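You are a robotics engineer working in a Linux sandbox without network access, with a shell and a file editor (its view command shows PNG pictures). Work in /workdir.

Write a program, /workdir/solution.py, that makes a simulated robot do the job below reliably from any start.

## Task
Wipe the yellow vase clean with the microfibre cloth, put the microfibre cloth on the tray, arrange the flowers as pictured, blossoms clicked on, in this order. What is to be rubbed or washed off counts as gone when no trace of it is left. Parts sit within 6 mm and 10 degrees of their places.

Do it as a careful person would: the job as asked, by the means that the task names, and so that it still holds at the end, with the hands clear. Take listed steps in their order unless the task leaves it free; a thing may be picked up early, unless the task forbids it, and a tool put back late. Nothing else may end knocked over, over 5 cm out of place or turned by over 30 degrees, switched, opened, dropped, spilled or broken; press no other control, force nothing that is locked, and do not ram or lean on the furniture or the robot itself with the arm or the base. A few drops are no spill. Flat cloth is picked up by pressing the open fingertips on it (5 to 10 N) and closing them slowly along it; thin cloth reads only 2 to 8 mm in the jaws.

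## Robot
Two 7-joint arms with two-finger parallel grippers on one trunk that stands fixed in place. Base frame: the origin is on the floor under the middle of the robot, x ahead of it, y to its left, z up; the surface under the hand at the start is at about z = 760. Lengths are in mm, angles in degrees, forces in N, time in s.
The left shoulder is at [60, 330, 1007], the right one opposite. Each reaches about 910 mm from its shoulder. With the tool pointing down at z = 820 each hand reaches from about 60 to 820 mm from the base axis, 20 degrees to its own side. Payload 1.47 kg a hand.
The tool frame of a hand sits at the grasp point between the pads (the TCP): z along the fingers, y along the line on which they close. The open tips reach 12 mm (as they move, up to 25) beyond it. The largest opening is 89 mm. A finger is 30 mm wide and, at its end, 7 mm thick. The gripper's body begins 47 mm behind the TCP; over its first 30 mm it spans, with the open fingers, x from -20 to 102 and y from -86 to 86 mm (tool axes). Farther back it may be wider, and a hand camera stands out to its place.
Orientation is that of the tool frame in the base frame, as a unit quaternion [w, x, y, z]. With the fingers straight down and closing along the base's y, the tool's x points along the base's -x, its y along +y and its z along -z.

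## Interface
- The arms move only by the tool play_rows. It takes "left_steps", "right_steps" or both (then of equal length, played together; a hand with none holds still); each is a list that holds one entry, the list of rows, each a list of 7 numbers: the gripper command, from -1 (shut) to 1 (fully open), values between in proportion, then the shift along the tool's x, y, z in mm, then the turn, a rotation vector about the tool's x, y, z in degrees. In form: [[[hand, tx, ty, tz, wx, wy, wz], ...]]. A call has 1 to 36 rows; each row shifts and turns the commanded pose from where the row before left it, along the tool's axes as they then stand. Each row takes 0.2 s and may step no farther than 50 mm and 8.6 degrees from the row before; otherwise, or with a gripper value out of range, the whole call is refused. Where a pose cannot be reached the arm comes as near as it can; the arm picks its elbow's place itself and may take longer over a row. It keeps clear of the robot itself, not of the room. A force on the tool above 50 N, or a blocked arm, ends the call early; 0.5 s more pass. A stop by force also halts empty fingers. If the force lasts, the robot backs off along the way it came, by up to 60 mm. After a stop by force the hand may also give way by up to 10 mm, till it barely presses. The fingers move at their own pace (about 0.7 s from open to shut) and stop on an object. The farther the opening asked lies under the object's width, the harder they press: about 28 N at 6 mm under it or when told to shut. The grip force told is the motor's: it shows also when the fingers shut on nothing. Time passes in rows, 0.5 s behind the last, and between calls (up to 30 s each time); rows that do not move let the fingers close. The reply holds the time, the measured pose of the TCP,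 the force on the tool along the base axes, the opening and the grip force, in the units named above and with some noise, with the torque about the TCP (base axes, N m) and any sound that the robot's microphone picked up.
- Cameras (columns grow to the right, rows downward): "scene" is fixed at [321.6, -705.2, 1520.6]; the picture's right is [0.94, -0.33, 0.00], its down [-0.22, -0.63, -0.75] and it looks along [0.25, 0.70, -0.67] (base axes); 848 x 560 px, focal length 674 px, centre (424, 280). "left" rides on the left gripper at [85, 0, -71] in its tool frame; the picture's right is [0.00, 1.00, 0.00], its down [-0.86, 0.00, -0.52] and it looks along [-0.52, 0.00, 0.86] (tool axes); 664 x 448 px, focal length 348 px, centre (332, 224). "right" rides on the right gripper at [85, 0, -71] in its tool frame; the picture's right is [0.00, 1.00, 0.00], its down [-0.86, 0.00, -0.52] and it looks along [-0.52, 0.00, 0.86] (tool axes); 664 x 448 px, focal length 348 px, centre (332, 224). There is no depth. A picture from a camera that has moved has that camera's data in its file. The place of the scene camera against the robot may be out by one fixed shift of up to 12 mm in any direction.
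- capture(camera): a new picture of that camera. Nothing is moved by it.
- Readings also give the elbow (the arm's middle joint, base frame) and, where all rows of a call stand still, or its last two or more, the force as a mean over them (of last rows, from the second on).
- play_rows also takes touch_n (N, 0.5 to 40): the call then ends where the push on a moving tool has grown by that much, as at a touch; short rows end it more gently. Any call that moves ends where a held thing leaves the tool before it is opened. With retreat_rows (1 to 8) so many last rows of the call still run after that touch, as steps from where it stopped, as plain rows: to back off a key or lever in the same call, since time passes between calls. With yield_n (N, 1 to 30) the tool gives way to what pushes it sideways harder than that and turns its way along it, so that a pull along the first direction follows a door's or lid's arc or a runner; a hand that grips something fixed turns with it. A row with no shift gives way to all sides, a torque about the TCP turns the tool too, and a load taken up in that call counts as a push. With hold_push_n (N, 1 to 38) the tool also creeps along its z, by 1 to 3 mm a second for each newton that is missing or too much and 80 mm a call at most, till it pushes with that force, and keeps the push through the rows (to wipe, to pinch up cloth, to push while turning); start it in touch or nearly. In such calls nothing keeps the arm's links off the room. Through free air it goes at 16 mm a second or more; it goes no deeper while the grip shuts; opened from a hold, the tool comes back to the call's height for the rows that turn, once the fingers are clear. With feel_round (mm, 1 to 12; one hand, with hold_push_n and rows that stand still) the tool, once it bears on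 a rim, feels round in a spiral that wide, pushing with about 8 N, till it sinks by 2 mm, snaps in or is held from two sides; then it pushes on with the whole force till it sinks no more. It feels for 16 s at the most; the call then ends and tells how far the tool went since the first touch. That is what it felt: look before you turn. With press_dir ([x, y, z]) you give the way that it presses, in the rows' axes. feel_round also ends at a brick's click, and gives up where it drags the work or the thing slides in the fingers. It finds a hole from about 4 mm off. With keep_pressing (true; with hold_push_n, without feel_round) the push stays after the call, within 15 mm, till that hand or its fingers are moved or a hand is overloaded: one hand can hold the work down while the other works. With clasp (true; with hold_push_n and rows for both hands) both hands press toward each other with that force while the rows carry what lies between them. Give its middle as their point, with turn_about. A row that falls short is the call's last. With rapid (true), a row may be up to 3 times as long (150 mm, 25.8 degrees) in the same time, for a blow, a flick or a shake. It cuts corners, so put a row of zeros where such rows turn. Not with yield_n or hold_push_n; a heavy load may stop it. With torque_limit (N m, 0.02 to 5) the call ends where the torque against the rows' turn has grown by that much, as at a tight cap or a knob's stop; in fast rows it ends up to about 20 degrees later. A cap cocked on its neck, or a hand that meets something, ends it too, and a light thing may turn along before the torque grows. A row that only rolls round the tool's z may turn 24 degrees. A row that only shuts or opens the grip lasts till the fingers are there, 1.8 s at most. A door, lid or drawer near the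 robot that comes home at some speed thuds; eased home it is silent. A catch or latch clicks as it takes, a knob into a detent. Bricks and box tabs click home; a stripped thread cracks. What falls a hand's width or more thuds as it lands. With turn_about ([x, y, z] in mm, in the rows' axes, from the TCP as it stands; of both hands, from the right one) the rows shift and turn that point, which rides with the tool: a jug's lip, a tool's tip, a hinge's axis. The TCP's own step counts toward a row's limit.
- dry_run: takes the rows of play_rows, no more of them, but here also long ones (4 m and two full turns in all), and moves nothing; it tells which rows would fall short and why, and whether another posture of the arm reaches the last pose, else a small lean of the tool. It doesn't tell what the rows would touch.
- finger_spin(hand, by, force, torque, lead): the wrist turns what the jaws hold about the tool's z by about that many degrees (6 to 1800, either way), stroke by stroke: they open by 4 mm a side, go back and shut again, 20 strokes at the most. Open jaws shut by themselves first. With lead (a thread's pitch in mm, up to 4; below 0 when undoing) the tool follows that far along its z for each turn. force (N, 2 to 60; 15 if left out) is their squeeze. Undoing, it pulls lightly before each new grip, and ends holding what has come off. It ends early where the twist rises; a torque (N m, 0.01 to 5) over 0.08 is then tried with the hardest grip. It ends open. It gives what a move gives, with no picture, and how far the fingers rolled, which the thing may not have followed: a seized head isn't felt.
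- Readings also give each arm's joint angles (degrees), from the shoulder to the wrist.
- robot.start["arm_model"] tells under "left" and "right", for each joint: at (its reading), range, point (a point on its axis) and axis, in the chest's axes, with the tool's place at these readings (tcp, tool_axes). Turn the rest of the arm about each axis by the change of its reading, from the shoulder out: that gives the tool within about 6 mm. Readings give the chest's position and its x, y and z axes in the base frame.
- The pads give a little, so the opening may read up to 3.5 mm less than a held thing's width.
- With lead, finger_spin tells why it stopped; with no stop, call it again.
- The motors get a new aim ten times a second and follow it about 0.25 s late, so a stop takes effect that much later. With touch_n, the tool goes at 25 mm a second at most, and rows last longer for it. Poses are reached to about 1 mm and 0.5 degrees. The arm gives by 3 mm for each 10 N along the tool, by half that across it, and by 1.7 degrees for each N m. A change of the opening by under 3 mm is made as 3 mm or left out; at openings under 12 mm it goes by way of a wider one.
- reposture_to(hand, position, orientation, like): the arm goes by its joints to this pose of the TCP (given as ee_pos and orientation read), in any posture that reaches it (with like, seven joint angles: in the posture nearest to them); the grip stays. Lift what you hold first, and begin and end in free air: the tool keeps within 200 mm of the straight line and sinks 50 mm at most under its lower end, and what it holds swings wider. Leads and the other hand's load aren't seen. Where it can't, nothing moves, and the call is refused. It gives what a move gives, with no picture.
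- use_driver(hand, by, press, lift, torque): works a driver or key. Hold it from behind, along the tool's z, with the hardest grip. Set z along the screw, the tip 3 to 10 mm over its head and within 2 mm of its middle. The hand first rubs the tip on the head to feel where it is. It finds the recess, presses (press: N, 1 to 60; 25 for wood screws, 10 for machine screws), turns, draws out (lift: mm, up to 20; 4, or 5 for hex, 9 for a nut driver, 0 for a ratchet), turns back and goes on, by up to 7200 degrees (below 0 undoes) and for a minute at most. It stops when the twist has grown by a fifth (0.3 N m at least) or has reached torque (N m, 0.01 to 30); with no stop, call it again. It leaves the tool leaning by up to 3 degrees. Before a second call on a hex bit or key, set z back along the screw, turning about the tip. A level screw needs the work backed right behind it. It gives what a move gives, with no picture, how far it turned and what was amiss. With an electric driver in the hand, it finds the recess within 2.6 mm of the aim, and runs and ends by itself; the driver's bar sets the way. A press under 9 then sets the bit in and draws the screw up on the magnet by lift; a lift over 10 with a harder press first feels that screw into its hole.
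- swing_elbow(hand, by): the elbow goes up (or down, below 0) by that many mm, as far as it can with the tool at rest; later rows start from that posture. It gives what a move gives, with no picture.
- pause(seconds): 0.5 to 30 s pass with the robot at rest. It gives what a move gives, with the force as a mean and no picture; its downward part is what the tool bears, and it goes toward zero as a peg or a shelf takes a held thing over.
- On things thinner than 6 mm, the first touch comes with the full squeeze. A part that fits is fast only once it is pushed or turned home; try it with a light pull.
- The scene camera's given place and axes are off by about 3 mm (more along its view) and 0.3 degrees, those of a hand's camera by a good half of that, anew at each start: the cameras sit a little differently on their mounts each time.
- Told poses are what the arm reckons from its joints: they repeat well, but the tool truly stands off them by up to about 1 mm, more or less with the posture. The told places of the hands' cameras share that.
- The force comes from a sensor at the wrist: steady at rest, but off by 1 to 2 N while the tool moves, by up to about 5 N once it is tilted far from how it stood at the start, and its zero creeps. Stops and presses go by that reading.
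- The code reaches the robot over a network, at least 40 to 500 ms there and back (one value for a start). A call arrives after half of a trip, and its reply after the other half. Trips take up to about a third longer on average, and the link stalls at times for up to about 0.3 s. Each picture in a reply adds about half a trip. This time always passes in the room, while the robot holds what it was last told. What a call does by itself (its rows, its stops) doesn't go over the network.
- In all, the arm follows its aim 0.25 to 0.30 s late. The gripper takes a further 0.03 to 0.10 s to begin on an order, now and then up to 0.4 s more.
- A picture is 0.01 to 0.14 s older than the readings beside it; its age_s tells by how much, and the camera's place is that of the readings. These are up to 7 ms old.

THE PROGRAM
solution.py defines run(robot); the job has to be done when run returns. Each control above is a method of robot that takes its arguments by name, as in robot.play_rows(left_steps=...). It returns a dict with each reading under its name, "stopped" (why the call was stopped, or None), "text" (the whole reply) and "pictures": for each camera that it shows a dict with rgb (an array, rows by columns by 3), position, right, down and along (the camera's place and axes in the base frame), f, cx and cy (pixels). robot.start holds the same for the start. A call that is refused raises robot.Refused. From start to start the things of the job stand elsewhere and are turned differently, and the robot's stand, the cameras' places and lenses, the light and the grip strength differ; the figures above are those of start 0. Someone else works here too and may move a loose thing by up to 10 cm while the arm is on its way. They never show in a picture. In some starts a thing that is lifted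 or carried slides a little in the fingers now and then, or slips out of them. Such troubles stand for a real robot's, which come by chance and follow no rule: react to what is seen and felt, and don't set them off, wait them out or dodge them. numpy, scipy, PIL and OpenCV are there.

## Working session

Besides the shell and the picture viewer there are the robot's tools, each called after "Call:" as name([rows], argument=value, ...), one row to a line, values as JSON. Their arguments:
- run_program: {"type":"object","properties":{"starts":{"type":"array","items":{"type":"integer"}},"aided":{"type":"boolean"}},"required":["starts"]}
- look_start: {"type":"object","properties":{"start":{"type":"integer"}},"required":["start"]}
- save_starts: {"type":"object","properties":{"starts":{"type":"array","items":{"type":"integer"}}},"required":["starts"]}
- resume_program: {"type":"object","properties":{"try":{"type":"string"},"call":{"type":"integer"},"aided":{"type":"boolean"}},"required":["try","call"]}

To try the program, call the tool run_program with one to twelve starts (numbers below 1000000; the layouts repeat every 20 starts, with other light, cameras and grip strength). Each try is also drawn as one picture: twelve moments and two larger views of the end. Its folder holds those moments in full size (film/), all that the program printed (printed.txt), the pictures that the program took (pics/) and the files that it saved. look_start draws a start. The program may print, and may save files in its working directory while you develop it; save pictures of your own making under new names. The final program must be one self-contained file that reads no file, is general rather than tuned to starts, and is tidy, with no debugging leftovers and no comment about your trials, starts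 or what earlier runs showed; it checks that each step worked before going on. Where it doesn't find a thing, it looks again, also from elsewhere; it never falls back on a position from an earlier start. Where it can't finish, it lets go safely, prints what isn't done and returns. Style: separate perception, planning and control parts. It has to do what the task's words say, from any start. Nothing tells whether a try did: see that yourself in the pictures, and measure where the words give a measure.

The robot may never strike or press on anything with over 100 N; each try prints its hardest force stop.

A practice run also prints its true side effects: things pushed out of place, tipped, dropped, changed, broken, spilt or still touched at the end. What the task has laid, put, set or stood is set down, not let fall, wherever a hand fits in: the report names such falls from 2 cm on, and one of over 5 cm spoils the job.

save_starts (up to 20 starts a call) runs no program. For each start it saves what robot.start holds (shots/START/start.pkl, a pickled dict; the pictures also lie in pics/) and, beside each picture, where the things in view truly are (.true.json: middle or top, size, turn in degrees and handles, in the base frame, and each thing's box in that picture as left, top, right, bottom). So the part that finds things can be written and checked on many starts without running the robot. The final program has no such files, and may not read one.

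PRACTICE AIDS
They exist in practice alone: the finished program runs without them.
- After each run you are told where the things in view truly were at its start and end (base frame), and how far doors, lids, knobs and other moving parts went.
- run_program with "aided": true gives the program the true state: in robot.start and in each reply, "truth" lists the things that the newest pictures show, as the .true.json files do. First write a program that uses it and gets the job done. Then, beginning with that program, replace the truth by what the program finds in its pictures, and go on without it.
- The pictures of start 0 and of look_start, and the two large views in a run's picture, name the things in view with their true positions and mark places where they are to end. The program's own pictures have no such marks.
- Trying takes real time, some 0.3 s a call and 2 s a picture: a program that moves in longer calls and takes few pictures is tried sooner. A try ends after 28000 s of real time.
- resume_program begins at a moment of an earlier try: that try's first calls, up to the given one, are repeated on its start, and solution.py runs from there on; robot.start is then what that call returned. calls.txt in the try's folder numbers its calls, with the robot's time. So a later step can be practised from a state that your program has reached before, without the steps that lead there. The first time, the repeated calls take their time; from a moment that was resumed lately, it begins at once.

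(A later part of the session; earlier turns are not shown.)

```bash
cd /workdir; cat src/h_job.py
```

```text
# =============================================================================
# Control: wiping the vase
# =============================================================================
class Wiper:
    """Wipes the vase with one hand while the other one holds it, and lays the cloth on the tray."""

    MARK, TRACE = 40.0, 5.0  # mm2 of stain that count as a mark, and as a trace of one

    def __init__(self, cell):
        self.cell, self.clean, self.cloth_away = cell, False, False
        self.turned = 0.0   # how far the vase has been turned
        self.wiped = None   # the mark as it lay before that
        self.passes = 0

    def advance(self):
        """Do the next thing that is left of the wiping."""
        for arm in self.cell.arms.values():
            if arm.held:
                return self.lay_cloth(arm)
        if self.clean:
            back = np.clip(wrap(VASE_FRONT - self.wiped.azimuth), -20, 20) - self.turned if self.wiped else 0.0
            return self.turn_vase(back) if abs(back) > 1 else self.check_cloth()
        mark = self.find_trace() if self.passes else self.inspect()
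        self.clean = mark is None
        if mark:
            self.wiped = self.wiped or replace(mark, azimuth=mark.azimuth - self.turned)
            hold, start, wipe = self.cell.planner().wipe(mark)
            turning = wrap(wipe.facing - mark.azimuth)
            return self.turn_vase(turning) if abs(turning) > 1 else self.rub(hold, start, wipe)
        return None

    def watch_vase(self, views, azimuth):
        """Add a view of the vase from about that side, and find the vase in the views."""
        cell, scene = self.cell, self.cell.scene
        arm = cell.face(origin(scene.vase) + 75 * Z, azimuth, 45, 230)
        if arm:
            views.append(cell.look(arm, origin(scene.vase)))
            place, score = find_vase(views, origin(scene.vase))
            if score < FAINT:
                raise Lost("the vase is not where it was seen")
            scene.vase = place

    def inspect(self):
        """Look at the vase from one side after the other till a whole mark shows; gives that mark."""
        views, mark = [], None
        for offset in (25, -25, 70, -70, 125, -125, 180):
            self.watch_vase(views, (self.wiped.azimuth + self.turned if self.wiped else 180.0) + offset)
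            mark, seen = find_mark(views, self.cell.scene.vase, self.MARK)
            if mark and len(views) > 1 and covered(seen, mark):
                break
        return mark

    def find_trace(self):
        """What is left of the mark that was wiped, or None."""
        views, mark = [], replace(self.wiped, azimuth=self.wiped.azimuth + self.turned)
        for offset in (20, -20, 0, 45, -45):
            self.watch_vase(views, mark.azimuth + offset)
            trace, seen = find_mark(views, self.cell.scene.vase, self.TRACE, mark)
            if len(views) > 1 and covered(seen, mark):
                return trace
        raise Trouble("the wiped spot is not seen")

    def hold_vase(self, arm, plan):
        """Take the vase by its rim."""
        cell, scene = self.cell, self.cell.scene
        cell.travel(arm, plan.joints)
        place, score = fit([cell.look(arm, origin(scene.vase))], VASE_LOOK, scene.vase, (2, 2, 0, 0, 0, 0))
        if score < FAINT:
            raise Lost("the vase is not where it was seen")
        tool, scene.vase = shifted(plan.tool, origin(place) - origin(scene.vase)), place
        arm.go(backed(tool, 25))
        if arm.touch(tool, 5, step=5):
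            raise Lost("the hand meets the vase too soon")
        if not VASE_RIM_WIDTHS[0] < arm.grip(0) < VASE_RIM_WIDTHS[1]:
            self.let_go(arm)
            raise Lost("the vase's rim is not in the fingers")

    @staticmethod
    def let_go(arm):
        arm.grip(FULL_OPENING)
        arm.refuge = backed(arm.aim, HOVER)
        arm.go(arm.refuge)

    def turn_vase(self, turning):
        """Turn the vase where it stands."""
        cell = self.cell
        for share in (1, 0.5, 0.25):
            plan = cheapest(cell.planner().rim(side, share * turning) for side in SIDES)
            if plan:
                break
        else:
            raise Trouble("the vase cannot be turned")
        arm = cell.call(plan.side)
        arm.grip(FULL_OPENING)
        self.hold_vase(arm, plan)
        axis, start = pose(origin(cell.scene.vase)), arm.tool
        try:
            arm.go(*(axis @ turn(Z, np.linspace(0, share * turning, 11)[1:]) @ inverse(axis) @ arm.aim))
        finally:
            self.turned += azimuth_of(carry(pose(axes=arm.tool[:3, :3] @ start[:3, :3].T), X))
            self.let_go(arm)

    def rub(self, hold, start, wipe):
        """Rub over the mark with the cloth, harder at each pass, while the other hand holds the vase."""
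        cell, height = self.cell, wipe.mark.height
        hand, keeper = cell.call(start.side), cell.arms[hold.side]
        keeper.grip(FULL_OPENING)
        self.pinch_cloth(hand)
        cell.travel(hand, start.joints)
        self.hold_vase(keeper, hold)
        try:
            wipe.foot = origin(cell.scene.vase)
            hand.go(wipe.ready(), wipe.tool(0, height, 38))
            if not hand.touch(wipe.tool(0, height, 0), 3, step=5):
                raise Trouble("the cloth does not meet the vase")
            offset = dot(origin(hand.tool) - origin(wipe.tool(0, height, 0)), heading(wipe.facing, 15))
            depth, self.passes = min(3 + 2 * self.passes, 9), self.passes + 1
            if not hand.move(*wipe.strokes((-1, 0, 1), offset - depth),
                             *wipe.strokes((0.5, 1.5, -0.5, -1.5, 0), offset - depth - 2),
                             wipe.tool(0, height, offset + 20), hand.refuge):
                raise Trouble(f"the wiping hand was stopped: {hand.stopped}")
        finally:
            cell.withdraw(hand)
            self.let_go(keeper)

    def pinch_cloth(self, arm):
        cell, scene = self.cell, self.cell.scene
        arm.grip(BY_FOLD.opening)
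        for _ in range(5):
            if scene.cloth is None:
                break
            toward = unit((arm.kinematics.points[0] - scene.cloth) * (1, 1, 0))
            points = scene.cloth + np.outer((0, 12, 24), toward) + (scene.ground.height(scene.cloth) - TABLE_Z) * Z
            plan = cell.planner().cloth(arm.side, points)
            if plan is None:
                raise Trouble("the cloth is out of reach")
            cell.travel(arm, plan.joints)
            before, scene.cloth = scene.cloth, find_cloth([cell.look(arm, scene.cloth)])
            if scene.cloth is None or norm(scene.cloth - before) > 12:
                continue
            arm.go(shifted(plan.tool, 22 * Z))
            if arm.touch(shifted(plan.tool, -16 * Z), 4, step=5):
                commands = [*(2 * np.linspace(52, 4, 7) / FULL_OPENING - 1), -1]
                arm.play([[command, 0, 0, 0, 0, 0, 0] for command in commands], hold_push_n=7)
                arm.command, arm.aim = -1.0, arm.tool
                arm.go(arm.refuge)
                if BY_FOLD.widths[0] < arm.opening < BY_FOLD.widths[1]:
                    arm.held, scene.cloth = Held(Part("cloth", pose(30 * Z)), BY_FOLD), None
                    return
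            arm.go(arm.refuge, opening=BY_FOLD.opening)
        raise Lost("the cloth is not picked up")

    def lay_cloth(self, arm):
        cell, scene = self.cell, self.cell.scene
        points = carry(scene.ground.tray, np.array([(-15, 0, 5), (-30, 15, 5), (-50, 30, 5), (-75, 45, 5)], float))
        plan = cell.planner().cloth(arm.side, points)
        if plan is None:
            raise Trouble("the tray is out of reach")
        cell.travel(cell.call(arm.side), plan.joints)
        arm.go(shifted(plan.tool, 22 * Z), step=30)
        arm.touch(shifted(plan.tool, -5 * Z), 3, step=5)
        scene.cloth = origin(arm.release().place) * (1, 1, 0) + TABLE_Z * Z
        arm.go(arm.refuge)

    def check_cloth(self):
        """Make sure that the cloth lies on the tray, and pick it up if it does not."""
        cell, scene = self.cell, self.cell.scene
        arm = cell.face(origin(scene.ground.tray), 170, 65, 330)
        scene.cloth = find_cloth([cell.look(arm)]) if arm else scene.cloth
        if scene.cloth is None:
            raise Lost("the cloth is not seen")
        self.cloth_away = (np.abs(carry(inverse(scene.ground.tray), scene.cloth))[:2]
                           < TRAY_SIZE[:2] / 2 - CLOTH_RADIUS).all()
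        if not self.cloth_away:
            plan = cheapest(cell.planner().cloth(side, scene.cloth[None]) for side in SIDES)
            if plan is None:
                raise Trouble("the cloth is out of reach")
            self.pinch_cloth(cell.call(plan.side))


# =============================================================================
# Control: building the posy
# =============================================================================
class Florist:
    """Mounts the holder, the sprigs and the blossoms."""

    def __init__(self, cell):
        self.cell = cell
        self.unheard = set()  # tubes whose blossoms were pressed on without a click

    def advance(self, kind, tube):
        """Do the next thing that brings a part of that kind to its tube."""
        cell = self.cell
        arm = next((arm for arm in cell.arms.values() if arm.held), None)
        if arm is None:
            return self.pick(kind, tube)
        if arm.held.part.kind == kind and arm.held.grip.use == "pass":
            plan = cell.planner().show(arm.side, arm.held, tube)
            if plan:
                return self.hand_over(arm, plan, tube)
        elif arm.held.part.kind == kind and arm.held.grip.use == "mount" and arm.held.misses < 3:
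            plan = cell.planner().put(arm.side, arm.held, tube)
            if plan:
                cell.travel(cell.call(arm.side), plan.joints)
                return {"holder": self.seat, "sprig": self.plant}.get(kind, self.click)(arm, plan, tube)
        return self.set_down(arm)

    def pick(self, kind, tube):
        """Take up the handiest part of that kind, unless a closer look calls for another plan."""
        cell, scene = self.cell, self.cell.scene
        parts = [part for part in scene.loose if part.kind == kind]
        first = cell.planner().fetch(parts, tube) if parts else None
        if first is None:
            raise Lost(f"no {NAMES[kind]} is seen within reach")
        arm, part = cell.call(first.side), first.part
        arm.grip(first.grip.opening)
        cell.travel(arm, first.joints)
        ahead = carry(inverse(arm.aim), part.middle())[0] - 5
        cell.relocate(cell.peek(arm, part.middle(), [(ahead, 45), (ahead, -45)]), part)
        plan = cell.planner().fetch([part], tube)
        if plan is None or plan.side != arm.side or arm.error(backed(plan.tool, HOVER)) > 80:
            return
        if plan.grip is not first.grip:
            arm.grip(plan.grip.opening)
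        cell.travel(arm, plan.joints)
        look = PART_LOOKS[kind]
        if match([cell.look(arm, part.middle())], look, part.place) < 0.4 * match(part.views[-1:], look, part.place):
            return
        for other in scene.loose:  # the fingers may disturb them
            other.views = []
        scene.misses.append(plan.tool)
        self.close_in(arm, plan.tool, plan.grip.graze)
        if plan.grip is BY_TIPS:
            return self.shove(arm, part, plan.way)
        arm.seize(part, plan.grip)
        scene.misses.pop()
        scene.loose.remove(part)
        arm.refuge = shifted(arm.aim, lift_of(part))
        arm.go(arm.refuge, step=20)

    @staticmethod
    def close_in(arm, tool, deeper=0.0):
        """Bring the fingers to the tool pose by a part, and if they can so much deeper."""
        if arm.touch(backed(tool, -deeper), 4, step=5):
            if dot(origin(tool) - origin(arm.tool), axis_of(tool)) > 3:
                raise Trouble(f"the {arm.side} fingers meet something on their way")
            arm.move(backed(arm.aim, 1))

    @staticmethod
    def shove(arm, part, way):
        """Push the part along with the shut fingertips that stand behind it."""
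        start = arm.aim
        arm.touch(shifted(start, way), 5, step=5)
        part.place, part.views = shifted(part.place, 0.8 * (origin(arm.aim) - origin(start))), []
        clear = shifted(arm.aim, -5 * unit(way))
        arm.refuge = backed(clear, HOVER)
        arm.go(clear, arm.refuge, step=20)

    def hand_over(self, giver, showing, tube):
        """Pass the sprig to the other hand, which takes it by the bud; if that fails, lay it down."""
        cell, taker = self.cell, giver.partner
        cell.park(taker)
        cell.travel(giver, showing.joints)
        taker.grip(FULL_OPENING)
        try:
            for views in cell.flanks([taker], giver.load().place, (5, 25), giver):
                sprig = find_shown(views, giver.load(), giver.held.grip, axis_of(giver.tool, 1))
                if sprig.score > SURE:
                    break
            else:
                raise Trouble("the bud is not made out in the hand")
            giver.held.part.place = inverse(giver.tool) @ sprig.place
            planner = cell.planner()
            plan = planner.take(taker.side, sprig.place, giver.kinematics.obstacles(giver.joints, giver.held.leaving()),
                                planner.lean_costs(taker.side, "sprig", tube))
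            if plan is None:  # it has to be shown in another way
                return
            taker.grip(BY_BUD.opening)
            cell.travel(taker, plan.joints)
            self.close_in(taker, plan.tool)
            taker.seize(sprig, BY_BUD)
        except Trouble:
            cell.withdraw(taker)
            self.set_down(giver)
            raise
        giver.release()
        taker.refuge, giver.refuge = taker.aim, backed(giver.aim, HOVER)
        giver.go(giver.refuge)

    def set_down(self, arm):
        """Set what the hand holds on a free spot of the table."""
        cell = self.cell
        if arm.held.part.kind in BLOSSOM_LOOKS:
            part = find_held([cell.look(arm)], arm.held.part, arm.held.grip)
            arm.held.part = part if part.score > CLEAR else arm.held.part
        plan = cell.planner().rest(arm.side, arm.held)
        if plan is None:
            raise Trouble(f"there is no room to set the {NAMES[arm.held.part.kind]} down")
        cell.travel(cell.call(arm.side), plan.joints)
        arm.go(shifted(plan.tool, 14 * Z))
        arm.touch(shifted(plan.tool, -6 * Z), 2.5, step=3)
        cell.scene.loose.append(arm.release())
        arm.go(backed(arm.aim, 40), arm.refuge)

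    def study(self, arm, target, offsets):
        """Measure how the part sits in the waiting hand; gives views of the target with that part blanked out."""
        for _ in range(3):
            views = self.cell.peek(arm, target, offsets)
            part = find_held(views, arm.held.part, arm.held.grip)
            if not has_slid(views[0], views[-1], part):
                break
        if part.score < CLEAR:
            self.set_down(arm)
            raise Trouble(f"the {NAMES[part.kind]} is not made out in the hand")
        arm.held.part = replace(part, views=views[-1:])
        return past_load(views, part)

    def aim_at(self, arm, plan, tube):
        """The tool pose that mounts the part as it now sits, or None if that is far from the planned one."""
        seats = self.cell.scene.seats(arm.held.part.kind, tube)
        if arm.held.part.kind != "holder":
            seats = seats[0] @ turn(Z, np.arange(360.0))
        tool = nearest(seats @ inverse(arm.held.part.place), plan.tool)
        near = norm(origin(tool) - origin(plan.tool)) < 20 and norm(turn_between(tool, plan.tool)) < 10
        return tool if near else None

    def seat(self, arm, plan, tube):
        """Set the holder into the vase."""
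        cell, scene = self.cell, self.cell.scene
        views = self.study(arm, origin(scene.vase) + 100 * Z, 55 * CROSS)
        place, score = strongest([fit(views, VASE_LOOK, scene.vase, (3, 3, 0, 0, 0, 0)),
                                  find_vase(views, origin(scene.vase))])
        if score < FAINT:
            raise Lost("the vase is not where it was seen")
        scene.vase = fit(views, MOUTH_LOOK, place, (3, 3, 0, 0, 0, 0))[0]
        tool = self.aim_at(arm, plan, tube)
        if tool is None:
            return
        self.feel_in(arm, tool, tool @ arm.held.part.place, PLUG_SINKS, 4 * PROBES[1:], 4.0)
        holder = arm.release()
        arm.refuge = backed(arm.aim, HOVER)
        arm.go(arm.refuge)
        holder = refit_part(cell.peek(arm, holder.middle(), 40 * CROSS[::2]), holder)
        if holder.score < CLEAR:
            raise Lost("the holder is not seen in the vase")
        if abs(origin(holder.place)[2] - TABLE_Z - HOLDER_SEAT) > 9 or angle_between(axis_of(holder.place), Z) > 7:
            scene.loose.append(holder)
            raise Trouble("the holder does not sit straight")
        scene.put_holder(holder.place)

    def feel_in(self, arm, tool, seat, depth, offsets, force, early=0.0):
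        """Bring a peg and its hole together along the seat's axis; gives how far they stay short of home.

        At the tool pose they are home, so deep inside each other. The sideways offsets are tried in turn.
        Pictures tell least about the line of sight, so the aim moves along that line by as much as the
        hole's rim is met early.
        """
        part, out, hold = arm.held.part, axis_of(seat), inverse(seat) @ tool
        sight = unit(origin(tool @ CAMERA_IN_TOOL) - origin(tool @ part.place))
        for offset in offsets @ frame(np.zeros(3), out, axis_of(tool, 0))[:3, :2].T:
            seat = shifted(seat, sight * early / max(dot(sight, out), 0.5))
            arm.go(shifted(seat @ hold, (depth + 9) * out))
            view = self.cell.look(arm)
            if has_slid(part.views[-1], view, part):
                break
            if part.kind in BLOSSOM_LOOKS:  # its seat is a sprig, which each touch may tip in its tube
                seat = find_swayed(past_load([view], part), seat)
            home = shifted(seat @ hold, offset)
            start = shifted(home, (depth + 5) * out)
            arm.go(start)
            met = arm.touch(shifted(home, -(5 + depth / 4) * out), force, step=force)  # a light touch needs short rows
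            short = dot(origin(arm.tool) - origin(home), out)
            if met and short < depth / 2:
                return short
            arm.move(start, step=20)
            if not met:
                break
            early = (short - depth) * (abs(short - depth) < 10)
        arm.held.misses += 1
        raise Trouble(f"the {NAMES[part.kind]} does not find its seat")

    def plant(self, arm, plan, tube):
        """Stick the sprig's stem into its tube."""
        cell, scene = self.cell, self.cell.scene
        if not cell.follow_posy(self.study(arm, origin(scene.holder), 55 * CROSS), CLEAR):
            raise Lost("the holder is not where it was seen")
        tool, seat = self.aim_at(arm, plan, tube), scene.seats("sprig", tube)[0]
        if tool is None:
            return
        self.feel_in(arm, tool, seat, SPRIG_SINKS - 1, 2.5 * (PROBES if arm.held.misses else PROBES[:2]), 3.0)
        arm.release()
        scene.sprigs[tube] = inverse(scene.holder) @ seat
        arm.refuge = backed(arm.aim, 40)
        arm.go(arm.refuge)
        self.review(arm, [tube])

    def click(self, arm, plan, tube):
        """Press the blossom onto the peg of its sprig."""
        cell, scene = self.cell, self.cell.scene
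        views = self.study(arm, carry(scene.sprig(tube).place, BUD_TOP * Z), 35 * CROSS)
        if arm.held.misses or not self.follow(views, tube):
            self.seek(tube)
            cell.travel(arm, plan.joints)
        tool, sprig = self.aim_at(arm, plan, tube), scene.sprig(tube).place
        if tool is None:
            return
        arm.heard = ""
        short = self.feel_in(arm, tool, sprig, PEG_SINKS, 1.2 * PROBES, 2.0, PEG_EARLY)
        clicked = self.press_home(arm, tube, (15, 18))
        if not clicked and abs(short) > 2.2:  # it may rest beside the peg
            arm.held.misses += 1
            raise Trouble(f"the {NAMES[arm.held.part.kind]} does not click")
        arm.release()
        scene.blossoms.add(tube)
        arm.refuge = backed(arm.aim, 40)
        arm.go(arm.refuge)
        self.review(arm, [tube])
        if not clicked:
            self.nudge(tube)

    def press_home(self, arm, tube, forces):
        """Press on the blossom with one force after the other; tells whether it has clicked."""
        scene = self.cell.scene
        # Aimed at the vase's belly, the push tips neither the holder nor the vase.
        push = origin(scene.vase) + 55 * Z - carry(scene.sprig(tube).place, BUD_TOP * Z)
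        for force in forces:
            if "snap" not in arm.heard:
                arm.press(force, push)
        return "snap" in arm.heard

    def nudge(self, tube):
        """Press a blossom that has not clicked with the shut fingertips, which cannot slide on it."""
        cell = self.cell
        self.unheard.add(tube)
        plan = cheapest(cell.planner().nudge(side, tube) for side in SIDES)
        if plan:
            arm = cell.call(plan.side)
            cell.travel(arm, plan.joints)
            arm.grip(0)
            arm.heard = ""
            arm.go(backed(plan.tool, 4))
            if arm.touch(backed(plan.tool, -14), 2, step=2) and self.press_home(arm, tube, (20, 26)):
                self.unheard.remove(tube)
            arm.go(arm.refuge)
            self.review(arm, [tube])

    def follow(self, views, tube, look=BUD_LOOK, least=SURE_OF_BUD):
        """Whether the views show the blossom of that tube in its place, or else its bud; notes how the sprig leans."""
        scene = self.cell.scene

        def find():
            seat = scene.seats("sprig", tube)[0]
            if tube in scene.blossoms:
                return find_crowned(views, blossom_colour(tube), seat)
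            return find_planted(views, look, seat, least)

        place = find()
        if place is None and self.cell.follow_posy(views):
            place = find()
        if place is not None:
            scene.sprigs[tube] = inverse(scene.holder) @ place
        return place is not None

    def seek(self, tube):
        """Look from other places for what was last mounted in the tube; strike it off if it is not there."""
        cell, scene = self.cell, self.cell.scene
        arms = [arm for arm in cell.arms.values() if arm.held] or cell.arms.values()
        for views in cell.flanks(arms, scene.sprig(tube).place, (50, 70) if tube in scene.blossoms else (5, 25)):
            if self.follow(views, tube, TOP_LOOK, SURE):
                return
        if tube in scene.blossoms:
            scene.blossoms.remove(tube)
        else:
            del scene.sprigs[tube]
        raise Lost("a flower is not seen in its place")

    def review(self, arm, tubes):
        """Make sure of what was last mounted in the tubes: from the waiting hand, and then from elsewhere."""
        target = np.mean([carry(self.cell.scene.sprig(tube).place, BUD_TOP * Z) for tube in tubes], axis=0)
        views = self.cell.peek(arm, target, 35 * CROSS[:3]) if arm else []
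        for tube in tubes:
            if not (views and self.follow(views, tube)):
                self.seek(tube)


# =============================================================================
# Control: the job
# =============================================================================
class Job:
    """Takes the steps in their order, and recovers from troubles as long as there is hope."""

    def __init__(self, robot):
        self.cell = Cell(robot)
        self.wiper, self.florist = Wiper(self.cell), Florist(self.cell)
        self.lost, self.checked = True, False

    def next_step(self):
        """The name of the first step that is not done and the call that takes it further, or None."""
        if not self.wiper.cloth_away:
            return "wiping", self.wiper.advance
        for step in self.cell.scene.steps_left():
            return step, lambda: self.mount(*step)
        return None if self.checked else ("check", self.check)

    def mount(self, kind, tube):
        idle = not any(arm.held for arm in self.cell.arms.values())
        seen = any(part.kind == kind and part.score > SURE for part in self.cell.scene.loose)
        if idle and not seen and self.cell.fresh != kind:
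            self.cell.survey()  # what lay over the part may be gone by now
        self.florist.advance(kind, tube)

    def check(self):
        """Look whether all still holds."""
        scene = self.cell.scene
        arm = self.cell.face(carry(scene.sprig(0).place, BUD_TOP * Z), 180, 70, 200)
        self.florist.review(arm, sorted(scene.blossoms))
        self.wiper.check_cloth()
        self.checked = self.wiper.cloth_away

    def put_down(self, arm):
        if arm.held:
            (self.wiper.lay_cloth if arm.held.grip is BY_FOLD else self.florist.set_down)(arm)

    def work(self):
        calls, troubles = collections.Counter(), collections.Counter()
        while self.next_step():
            name, advance = self.next_step()
            calls[name] += 1
            if calls[name] > 45 or troubles[name] > 12:
                return
            try:
                for arm in self.cell.arms.values():
                    self.cell.withdraw(arm)
                if self.lost:
                    for arm in self.cell.arms.values():
                        self.put_down(arm)
                    self.cell.survey()
                    self.lost = False
                advance()
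            except Exception as trouble:  # one that is not foreseen calls for a new survey too
                print(f"Trouble: {trouble}.")
                self.lost |= isinstance(trouble, Lost) or not isinstance(trouble, Trouble)
                troubles[name] += 1

    def finish(self):
        """Put down whatever a hand still holds and take the hands away."""
        for arm in self.cell.arms.values():
            for _ in range(3):
                try:
                    self.cell.withdraw(arm)
                    self.put_down(arm)
                    self.cell.park(arm)
                    break
                except Trouble as trouble:
                    print(f"Trouble: {trouble}.")

    def report(self):
        scene = self.cell.scene
        left = ["wiping the vase"] * (not self.wiper.clean) + ["the cloth on the tray"] * (not self.wiper.cloth_away)
        left += [f"mounting a {NAMES[kind]}" for kind, _ in scene.steps_left()] if scene else ["the posy"]
        left += [f"the click of a {NAMES[blossom_colour(tube)]}" for tube in self.florist.unheard]
        print("Not done: " + "; ".join(left) + "." if left else "Done.")


def run(robot):
    job = Job(robot)
    job.work()
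    job.finish()
    job.report()
```

```bash
cd /workdir; cat src/g_cell.py; cat dev/t1.py
```

```text
# =============================================================================
# Control: both arms in the scene
# =============================================================================
# Where each hand's camera stands for a survey, and the spot of the table that it looks at.
SURVEY = {"left": [((400, 300), (350, 280)), ((640, 260), (670, 270)), ((620, 40), (620, 40)), ((380, 60), (310, 60))],
          "right": [((340, -120), (280, -120)), ((580, -130), (580, -130)), ((570, -340), (570, -340)),
                    ((340, -340), (290, -370))]}
SURVEY_HEIGHT = 1200.0
CROSS = np.array([(0, 1), (1, 0), (0, -1), (-1, 0)], float)  # ways for a hand to step aside, along its x and y
PROBES = np.vstack([np.zeros((2, 2)), CROSS[[1, 3, 0, 2]]])   # and to try a seat


class Cell:
    """Gets the arms about the table and keeps the scene up to date."""

    def __init__(self, robot):
        self.robot, self.scene, self.surveys = robot, None, 0
        self.fresh = None  # the kind of part that was next to be mounted at the last survey
        self.arms = {side: Arm(robot, side) for side in SIDES}
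        self.arms["left"].partner, self.arms["right"].partner = self.arms["right"], self.arms["left"]

    def planner(self):
        return Planner(self.scene, {side: arm.kinematics for side, arm in self.arms.items()},
                       {side: arm.joints for side, arm in self.arms.items()})

    def reach(self, arm):
        things = self.scene.obstacles() if self.scene else UNSEEN_TABLE
        return Reach(arm.kinematics, arm.hand(), things + arm.partner.obstacles())

    def travel(self, arm, joints):
        arm.parked = False
        reach, peril = self.reach(arm), self.scene.ground.peril if arm.held else None
        stops = reach.path(arm.joints, joints, 25, peril) or reach.path(arm.joints, joints, 10, peril)
        if stops is None:
            raise Trouble(f"the {arm.side} arm finds no clear path")
        for stop in stops:
            arm.swing(stop)

    def park(self, arm):
        if not arm.parked:
            self.travel(arm, parked(arm.kinematics, arm.side))
            arm.parked = True

    def call(self, side):
        """The arm of that side, with the other one out of its way."""
        self.park(self.arms[side].partner)
        return self.arms[side]

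    def look(self, arm, target=None):
        """A view from the hand, without its fingers and without the other arm where that is before the target."""
        view = View(self.robot.capture(camera=arm.side)["pictures"][arm.side], arm.camera_offset)
        (centres,), radii = arm.partner.kinematics.balls(arm.partner.joints, hand_balls(arm.partner.opening))
        depths, limit = view.project(centres)[1], np.inf if target is None else view.project(target)[1]
        balls = np.column_stack([centres, radii])[(depths > radii) & (depths < limit)]
        return view.without([carry(view.tool, piece) for piece in finger_pieces(arm.opening)] + ball_pieces(balls))

    def peek(self, arm, target, offsets):
        """Views of the target from about these offsets of the hand, and from where it waits."""
        reach, here, views = self.reach(arm), arm.aim, []
        least = min(12.0, reach.gap(arm.joints)[0] - 1)
        x_shares, backs, y_shares = grid((1, 0.5, 0), (0, 25, 60), (1, 0.6))
        for x, y in offsets:
            steps = np.stack([x * x_shares, y * y_shares, -backs], 1)
            stages = [here @ pose(share * steps) for share in (0.35, 0.7, 1)]
            feasible = np.isfinite(reach.rate(stages, least, arm.joints)[1]) & (norm(steps[:, :2]) > 0)
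            if feasible.any():
                arm.head_for(*[here] * bool(views), stages[-1][feasible.argmax()])
                views.append(self.look(arm, target))
        arm.go(here)
        return [*views, self.look(arm, target)]

    def face(self, target, azimuth, elevation, distance):
        """Bring the camera that gets there best to see the target from about that direction; gives its arm or None."""
        plan = cheapest(self.planner().view(side, arm.hand(), target, azimuth, elevation, distance)
                        for side, arm in self.arms.items())
        if plan is None:
            return None
        arm = self.call(plan.side)
        self.travel(arm, plan.joints)
        return arm

    def flanks(self, arms, sprig, elevations, giver=None):
        """Views of the sprig's top from one of the arms, from one side after the other; giver may be holding it."""
        others, tried = giver.obstacles() if giver else Obstacles(), []
        for _ in range(3):
            plan = cheapest(self.planner().flank(arm.side, arm.hand(), sprig, elevations, others, tried)
                            for arm in arms)
            if plan is None:
                raise Trouble("the sprig's top cannot be looked at")
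            tried.append(plan.tool)
            arm = self.arms[plan.side] if giver else self.call(plan.side)
            self.travel(arm, plan.joints)
            views = self.peek(arm, carry(sprig, BUD_TOP * Z), 55 * CROSS[:3])
            yield past_load(views, arm.held.part) if arm.held else views

    def overview(self):
        """Views of the whole table from above; each time from somewhere else."""
        shift, views = 55 * heading(130.0 * self.surveys) * (self.surveys > 0), []
        self.surveys += 1
        for side, stations in SURVEY.items():
            arm = self.call(side)
            for station, spot in stations:
                position = shift + (*station, SURVEY_HEIGHT)
                ahead = unit((position - arm.kinematics.points[0]) * (1, 1, 0)) + X
                sight = np.array([*spot, TABLE_Z]) + shift - position
                tools = shifted(frame(position, sight, np.cross(sight, ahead)) @ inverse(CAMERA_IN_TOOL), along(0, 40))
                joints, strain = self.reach(arm).rate([tools], 20)
                if np.isfinite(strain).any():
                    self.travel(arm, joints[np.isfinite(strain).argmax()])
                    views.append(self.look(arm))
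        return views

    def survey(self):
        """Look over the table and find all that is not mounted yet."""
        views = self.overview()
        scene = self.scene or Scene(None, None)
        scene.ground = Ground.find(views, scene.ground)
        if scene.holder is None:
            place, score = find_vase(views)
            if score < CLEAR:
                raise Trouble("the vase is not seen")
            scene.vase = place
        else:
            self.follow_posy(views)
        scene.cloth, scene.loose, self.scene = find_cloth(views), [], scene
        kinds = [kind for kind, _ in scene.steps_left()]
        self.fresh = next(iter(kinds), None)
        for kind in dict.fromkeys(kinds):
            found = find_parts(blanked(views, scene.covers(kind)), kind, scene.spots_for(kind, 4),
                               kinds.count(kind) + {"holder": 0, "white": 2}.get(kind, 1))
            scene.loose += map(scene.ground.settle, found)
            views = blanked(views, part_pieces(found[:kinds.count(kind)]))

    def follow_posy(self, views, least=SURE):
        """Find the holder in the vase anew; tells whether it was found. A small shift counts from that agreement on."""
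        scene = self.scene

        def near(holder):
            flowers = part_pieces(replace(scene, holder=holder).flowers())
            return track(blanked(views, flowers), HOLDER_LOOK, holder, (2.5, 2.5, 1, 0, 0, 3), 25)

        place, score = near(scene.holder)
        if score < SURE:
            for part in find_parts(views, "holder", spots(4, origin(scene.vase), 130) + HOLDER_SEAT * Z, 1):
                seat = origin(part.place) * (1, 1, 0) + origin(scene.holder) * Z
                other = near(nearest(frame(seat, Z, axis_of(part.place, 0)) @ turn(Z, (0, 90, 180, 270)), scene.holder))
                place, score = other if other[1] > score + 0.1 else (place, score)
        if score > (CLEAR if norm(origin(place) - origin(scene.holder)) > 10 else least):
            scene.put_holder(place)
        return score > CLEAR

    def relocate(self, views, part):
        """Find the loose part anew in close views, at its place or nearby."""
        scene = self.scene
        others = [other for other in scene.loose if other is not part and other.score > CLEAR
                  and norm(other.middle() - part.middle()) > 15]
        stand, score = fit(views, STAND_LOOK, scene.ground.stand, (4, 4, 0, 0, 0, 1.5))
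        if score > SURE:
            scene.ground.stand = stand
        views = blanked(views, scene.covers(part.kind) + part_pieces(others))
        stayed = refit_part(views, part)
        for radius in (24, 132):
            found = find_parts(views, part.kind, scene.spots_for(part.kind, 3, part.middle(), radius), 1)
            best = max([stayed, *found], key=lambda candidate: candidate.score)
            if best.score > CLEAR:
                break
        else:
            scene.loose.remove(part)
            raise (Lost if part.score > CLEAR else Trouble)(f"the {NAMES[part.kind]} is not where it was seen")
        if part.views and stayed.score > max(CLEAR, best.score - 0.08):  # the earlier close views still hold
            views = part.views + views
            best = refit_part(views, part)
        by_buds = (find_standing(views, guess.place, scene.ground)
                   for guess in (part, best) if guess.is_standing_sprig())
        best = next((sprig for sprig in by_buds if sprig.score > SURE_OF_BUD), best)
        part.place, part.score, part.views = scene.ground.settle(best).place, best.score, views[-9:]

    @staticmethod
    def withdraw(arm):
        """Draw the hand back to where it last was in free air."""
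        if arm.error(arm.refuge) > 5:
            arm.aim = arm.tool
            arm.move(arm.refuge, step=20, opening=None if arm.held else max(arm.opening, 14))


import os,sys,traceback
START=int(os.getcwd().split('start')[-1]); FITS=[]; SPY=[None]; NTROUBLE=[0]
np.set_printoptions(suppress=True,precision=1)
_vi,_vw=View.__init__,View.within
def _init(s,p,pieces): _vi(s,p,pieces); s.shot=NSHOT[0]-1; s.base=pose()
def _within(s,place): v=_vw(s,place); v.base=place; return v
_vs=View.shared_with
def _shared(s,views): v=_vs(s,views); v.extra=[w.shot for w in views]; return v
View.__init__,View.within,View.shared_with=_init,_within,_shared
def lookname(look):
    if look is STEM_LOOK: return 'STEM_LOOK'
    if look.colour in('pink','white') and look.reach==120: return 'P'+look.colour
    for n,d in (('P',PART_LOOKS),('H',HELD_LOOKS)):
        for k,v in d.items():
            if v is look: return n+k
    return next((k for k,v in globals().items() if v is look and k.endswith('_LOOK')),'?')
def vs_truth(kind,place):
    n={'white':'white b','vase':'yellow'}.get(kind,kind); T=things(SPY[0],n)
    c=carry(place,PART_MIDDLES.get(kind,72)*Z)
    if not T: return 'no truth'
    t=min(T,key=lambda t:norm(c-t['centre'])); return 'err %s tilt %.0f/%s'%(c-t['centre'],angle_between(axis_of(place),Z),t.get('tilt'))
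def record(who,views,look,place,out,a,k):
    n=lookname(look); kind={'TOP_LOOK':'sprig','BUD_LOOK':'sprig','STEM_LOOK':'sprig','VASE_LOOK':'vase'}.get(n,n[1:])
    FITS.append(dict(who=who,look=n,shots=[(v.shot,v.base) for v in views],extra=getattr(views[0],'extra',[]),before=place,after=out[0],score=out[1],args=a,kw=k)); pickle.dump(FITS,open('fits.pkl','wb'))
    top={'sprig':111,'holder':50}.get(kind,22)
    log('  fit%d'%(len(FITS)-1),who,n,'%d@%d'%(len(views)+len(FITS[-1]['extra']),views[-1].shot),'%.2f'%out[1],'d',origin(out[0])-origin(place),carry(out[0],top*Z)-carry(place,top*Z),vs_truth(kind,views[-1].base@out[0]))
_fit,_track=fit,track
def fit(views,look,place,*a,**k):
    out=_fit(views,look,place,*a,**k); who=sys._getframe(1).f_code.co_name
    if who=='refit_part': who=sys._getframe(2).f_code.co_name
    if who in('near','seat','hold_vase','follow') and views: record(who,views,look,place,out,a,k)
    return out
def track(views,look,place,*a,**k):
    out=_track(views,look,place,*a,**k); record(sys._getframe(1).f_code.co_name,views,look,place,out,a,k); return out
def spy_on(cls,name,before=None,after=None):
    f=cls.__dict__[name]; static=isinstance(f,staticmethod); f=f.__func__ if static else f
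    def g(*a,**k):
        if before: log(name.upper(),*before(*a,**k))
        r=f(*a,**k)
        if after: log(' ',name,'->',*after(r,*a,**k))
        return r
    setattr(cls,name,staticmethod(g) if static else g)
def show(p): return '%s %.2f %s %s'%(p.kind,p.score,p.middle().round(),vs_truth(p.kind,p.place))
def show_plan(p): return (p.side[0],p.grip.name+str(p.grip.opening) if p.grip else '','c%.1f'%p.cost,origin(p.tool).round().astype(int).tolist(),'t%.0f'%angle_between(axis_of(p.tool),-Z),'a%.0f'%angle_between(axis_of(p.tool),-axis_of(p.part.place)) if p.part else '') if p else ('none',)
spy_on(Cell,'survey',lambda s:(),lambda r,s:['%s %.2f'%(p.kind[:2],p.score) for p in s.scene.loose])
def _rel(r,s,views,part):
    FITS.append(dict(who='relocate',look='P'+part.kind,shots=[(v.shot,v.base) for v in views],before=part.place,after=part.place,score=part.score)); pickle.dump(FITS,open('fits.pkl','wb'))
    return 'fit%d'%(len(FITS)-1),show(part)
spy_on(Cell,'relocate',None,_rel)
spy_on(Planner,'pick',None,lambda r,*a:show_plan(r))
spy_on(Florist,'pick',lambda s,*a:a); spy_on(Florist,'hand_over',lambda s,g,a,b:show_plan(a)); spy_on(Florist,'seek',lambda s,t:(t,)); spy_on(Planner,'flank',None,lambda r,*a,**k:show_plan(r)); spy_on(Florist,'set_down',lambda s,a:(a.side,))
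for n in('seat','plant','click'): spy_on(Florist,n,lambda s,arm,plan,tube:(tube,)+show_plan(plan))
spy_on(Arm,'seize',None,lambda r,s,p,g:(s.side,g.name,s.opening))
spy_on(Arm,'touch',None,lambda r,s,goal,force,**k:(r,norm(origin(goal)-origin(s.tool)),s.heard))
spy_on(Arm,'press',None,lambda r,s,force,*a,**k:(force,origin(s.tool),s.heard))
spy_on(Florist,'nudge',lambda s,t:(t,)); spy_on(Job,'check',lambda s:())
for n in('inspect','find_trace'): spy_on(Wiper,n,lambda s:(),lambda r,s:(r,))
spy_on(Wiper,'turn_vase',lambda s,t:(t,),lambda r,s,t:(s.turned,))
for n in('rub','pinch_cloth','lay_cloth','check_cloth'): spy_on(Wiper,n,lambda s,*a:())
spy_on(Florist,'shove',lambda a,p,w:(a.side,p.kind,w)); spy_on(Florist,'feel_in',None,lambda r,*a:(r,))
if 500<=START<600:
    _fetch=Planner.fetch; SHOVED=collections.Counter(); _sh=Florist.shove
    def fetch(s,parts,tube):
        if parts[0].kind!='holder' and SHOVED[parts[0].kind]<{'white':1}.get(parts[0].kind,2):
            for p in parts:
                r=cheapest(s._shoves(p,tube)) if p.score>CLEAR else None
                if r: log('  shoveplan',*show_plan(r),r.way); return r
        return _fetch(s,parts,tube)
    def shv(a,p,w): SHOVED[p.kind]+=1; return _sh(a,p,w)
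    Planner.fetch=fetch; Florist.shove=staticmethod(shv)
class Enough(BaseException): pass
def print(*a):
    log('PRINT',*a)
    if sys.exception() is not None and not isinstance(sys.exception(),Trouble): log(traceback.format_exc())
    if str(a[0]).startswith('Trouble'):
        NTROUBLE[0]+=1
        if NTROUBLE[0]>=MAX_TROUBLE: raise Enough
_run=run
def run(robot):
    SPY[0]=robot=Spy(robot)
    try:
        if NO_WIPE(START):
            def skip(s): s.cloth_away=s.clean=True
            Wiper.advance=Wiper.check_cloth=skip
        if NO_FLOWERS(START): Scene.steps_left_=Scene.steps_left; Florist.advance=lambda *a:(_ for _ in ()).throw(Enough())
        _run(robot)
    except Enough: log('ENOUGH')
    except Exception: log(traceback.format_exc())
    log('END')
```

```bash
cd /workdir; awk '$1>760' runs/025_start1018/log.txt | grep -v "#" | cut -c1-200 | head -30; ls runs/025_start1012 | head -20; ls runs/025_start1012/*.pkl | wc -l
```

```text
 765.1  2220   relocate -> fit42 white 0.77 [ 279. -306.  772.] err [0.8 0.8 1.1] tilt 1/0
 765.1  2221   pick -> r petals50 c5.5 [283, -311, 794] t30 a30
 774.8  2234   touch -> False 0.35 
 776.1  2237   seize -> right petals 31.6
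 777.4  2239 SET_DOWN right
 777.4  2241   fit43 find_held Hwhite 1@139 0.37 d [2.5, 1.1, -2.1] [2.9, 1.5, -2.3] err [ 3.3 -1.1  1.2] tilt 2/1
 777.4  2241 PRINT Trouble: there is no room to set the white blossom down.
 777.4  2241 SET_DOWN right
 777.4  2244   fit44 find_held Hwhite 1@140 0.38 d [0.7, -0.0, -0.6] [0.5, 0.1, -0.5] err [ 3.7 -2.5  1.2] tilt 1/1
 777.4  2244 PRINT Trouble: there is no room to set the white blossom down.
 777.4  2244 SET_DOWN right
 777.4  2247   fit45 find_held Hwhite 1@141 0.39 d [0.4, -0.0, -0.5] [0.4, 0.0, -0.5] err [ 4.1 -3.   1.4] tilt 1/1
 777.4  2248 PRINT Trouble: there is no room to set the white blossom down.
 777.4  2248 SET_DOWN right
 777.4  2250   fit46 find_held Hwhite 1@142 0.38 d [0.1, 0.0, -0.1] [0.1, -0.1, -0.1] err [ 4.2 -3.1  1.4] tilt 1/1
 777.4  2250 PRINT Trouble: there is no room to set the white blossom down.
 777.4  2250 SET_DOWN right
 777.4  2253   fit47 find_held Hwhite 1@143 0.37 d [-0.1, 0.0, 0.1] [-0.0, -0.0, 0.0] err [ 4.2 -3.   1.4] tilt 1/1
 777.4  2253 PRINT Trouble: there is no room to set the white blossom down.
 777.4  2253 SET_DOWN right
 777.4  2255   fit48 find_held Hwhite 1@144 0.39 d [0.2, -0.1, -0.1] [0.1, 0.1, -0.1] err [ 4.3 -3.2  1.4] tilt 1/1
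 777.4  2256 PRINT Trouble: there is no room to set the white blossom down.
 777.4  2256 SET_DOWN right
 777.4  2258   fit49 find_held Hwhite 1@145 0.37 d [-0.2, 0.1, 0.1] [-0.1, -0.1, 0.1] err [ 4.2 -3.   1.4] tilt 1/1
 777.4  2258 PRINT Trouble: there is no room to set the white blossom down.
 777.4  2258 SET_DOWN right
 777.4  2261   fit50 find_held Hwhite 1@146 0.38 d [0.4, -0.0, -0.5] [0.4, -0.0, -0.5] err [ 4.6 -3.4  1.6] tilt 1/1
 777.4  2261 PRINT Trouble: there is no room to set the white blossom down.
 777.4  2261 SET_DOWN right
 777.4  2263   fit51 find_held Hwhite 1@147 0.38 d [0.3, -0.1, -0.1] [0.0, 0.0, 0.0] err [ 4.7 -3.5  1.6] tilt 1/1
calls.txt
film
film.png
fits.pkl
log.txt
pics
printed.txt
shot000.pkl
shot001.pkl
shot002.pkl
shot003.pkl
shot004.pkl
shot005.pkl
shot006.pkl
shot007.pkl
shot008.pkl
shot009.pkl
shot010.pkl
shot011.pkl
shot012.pkl
210
```

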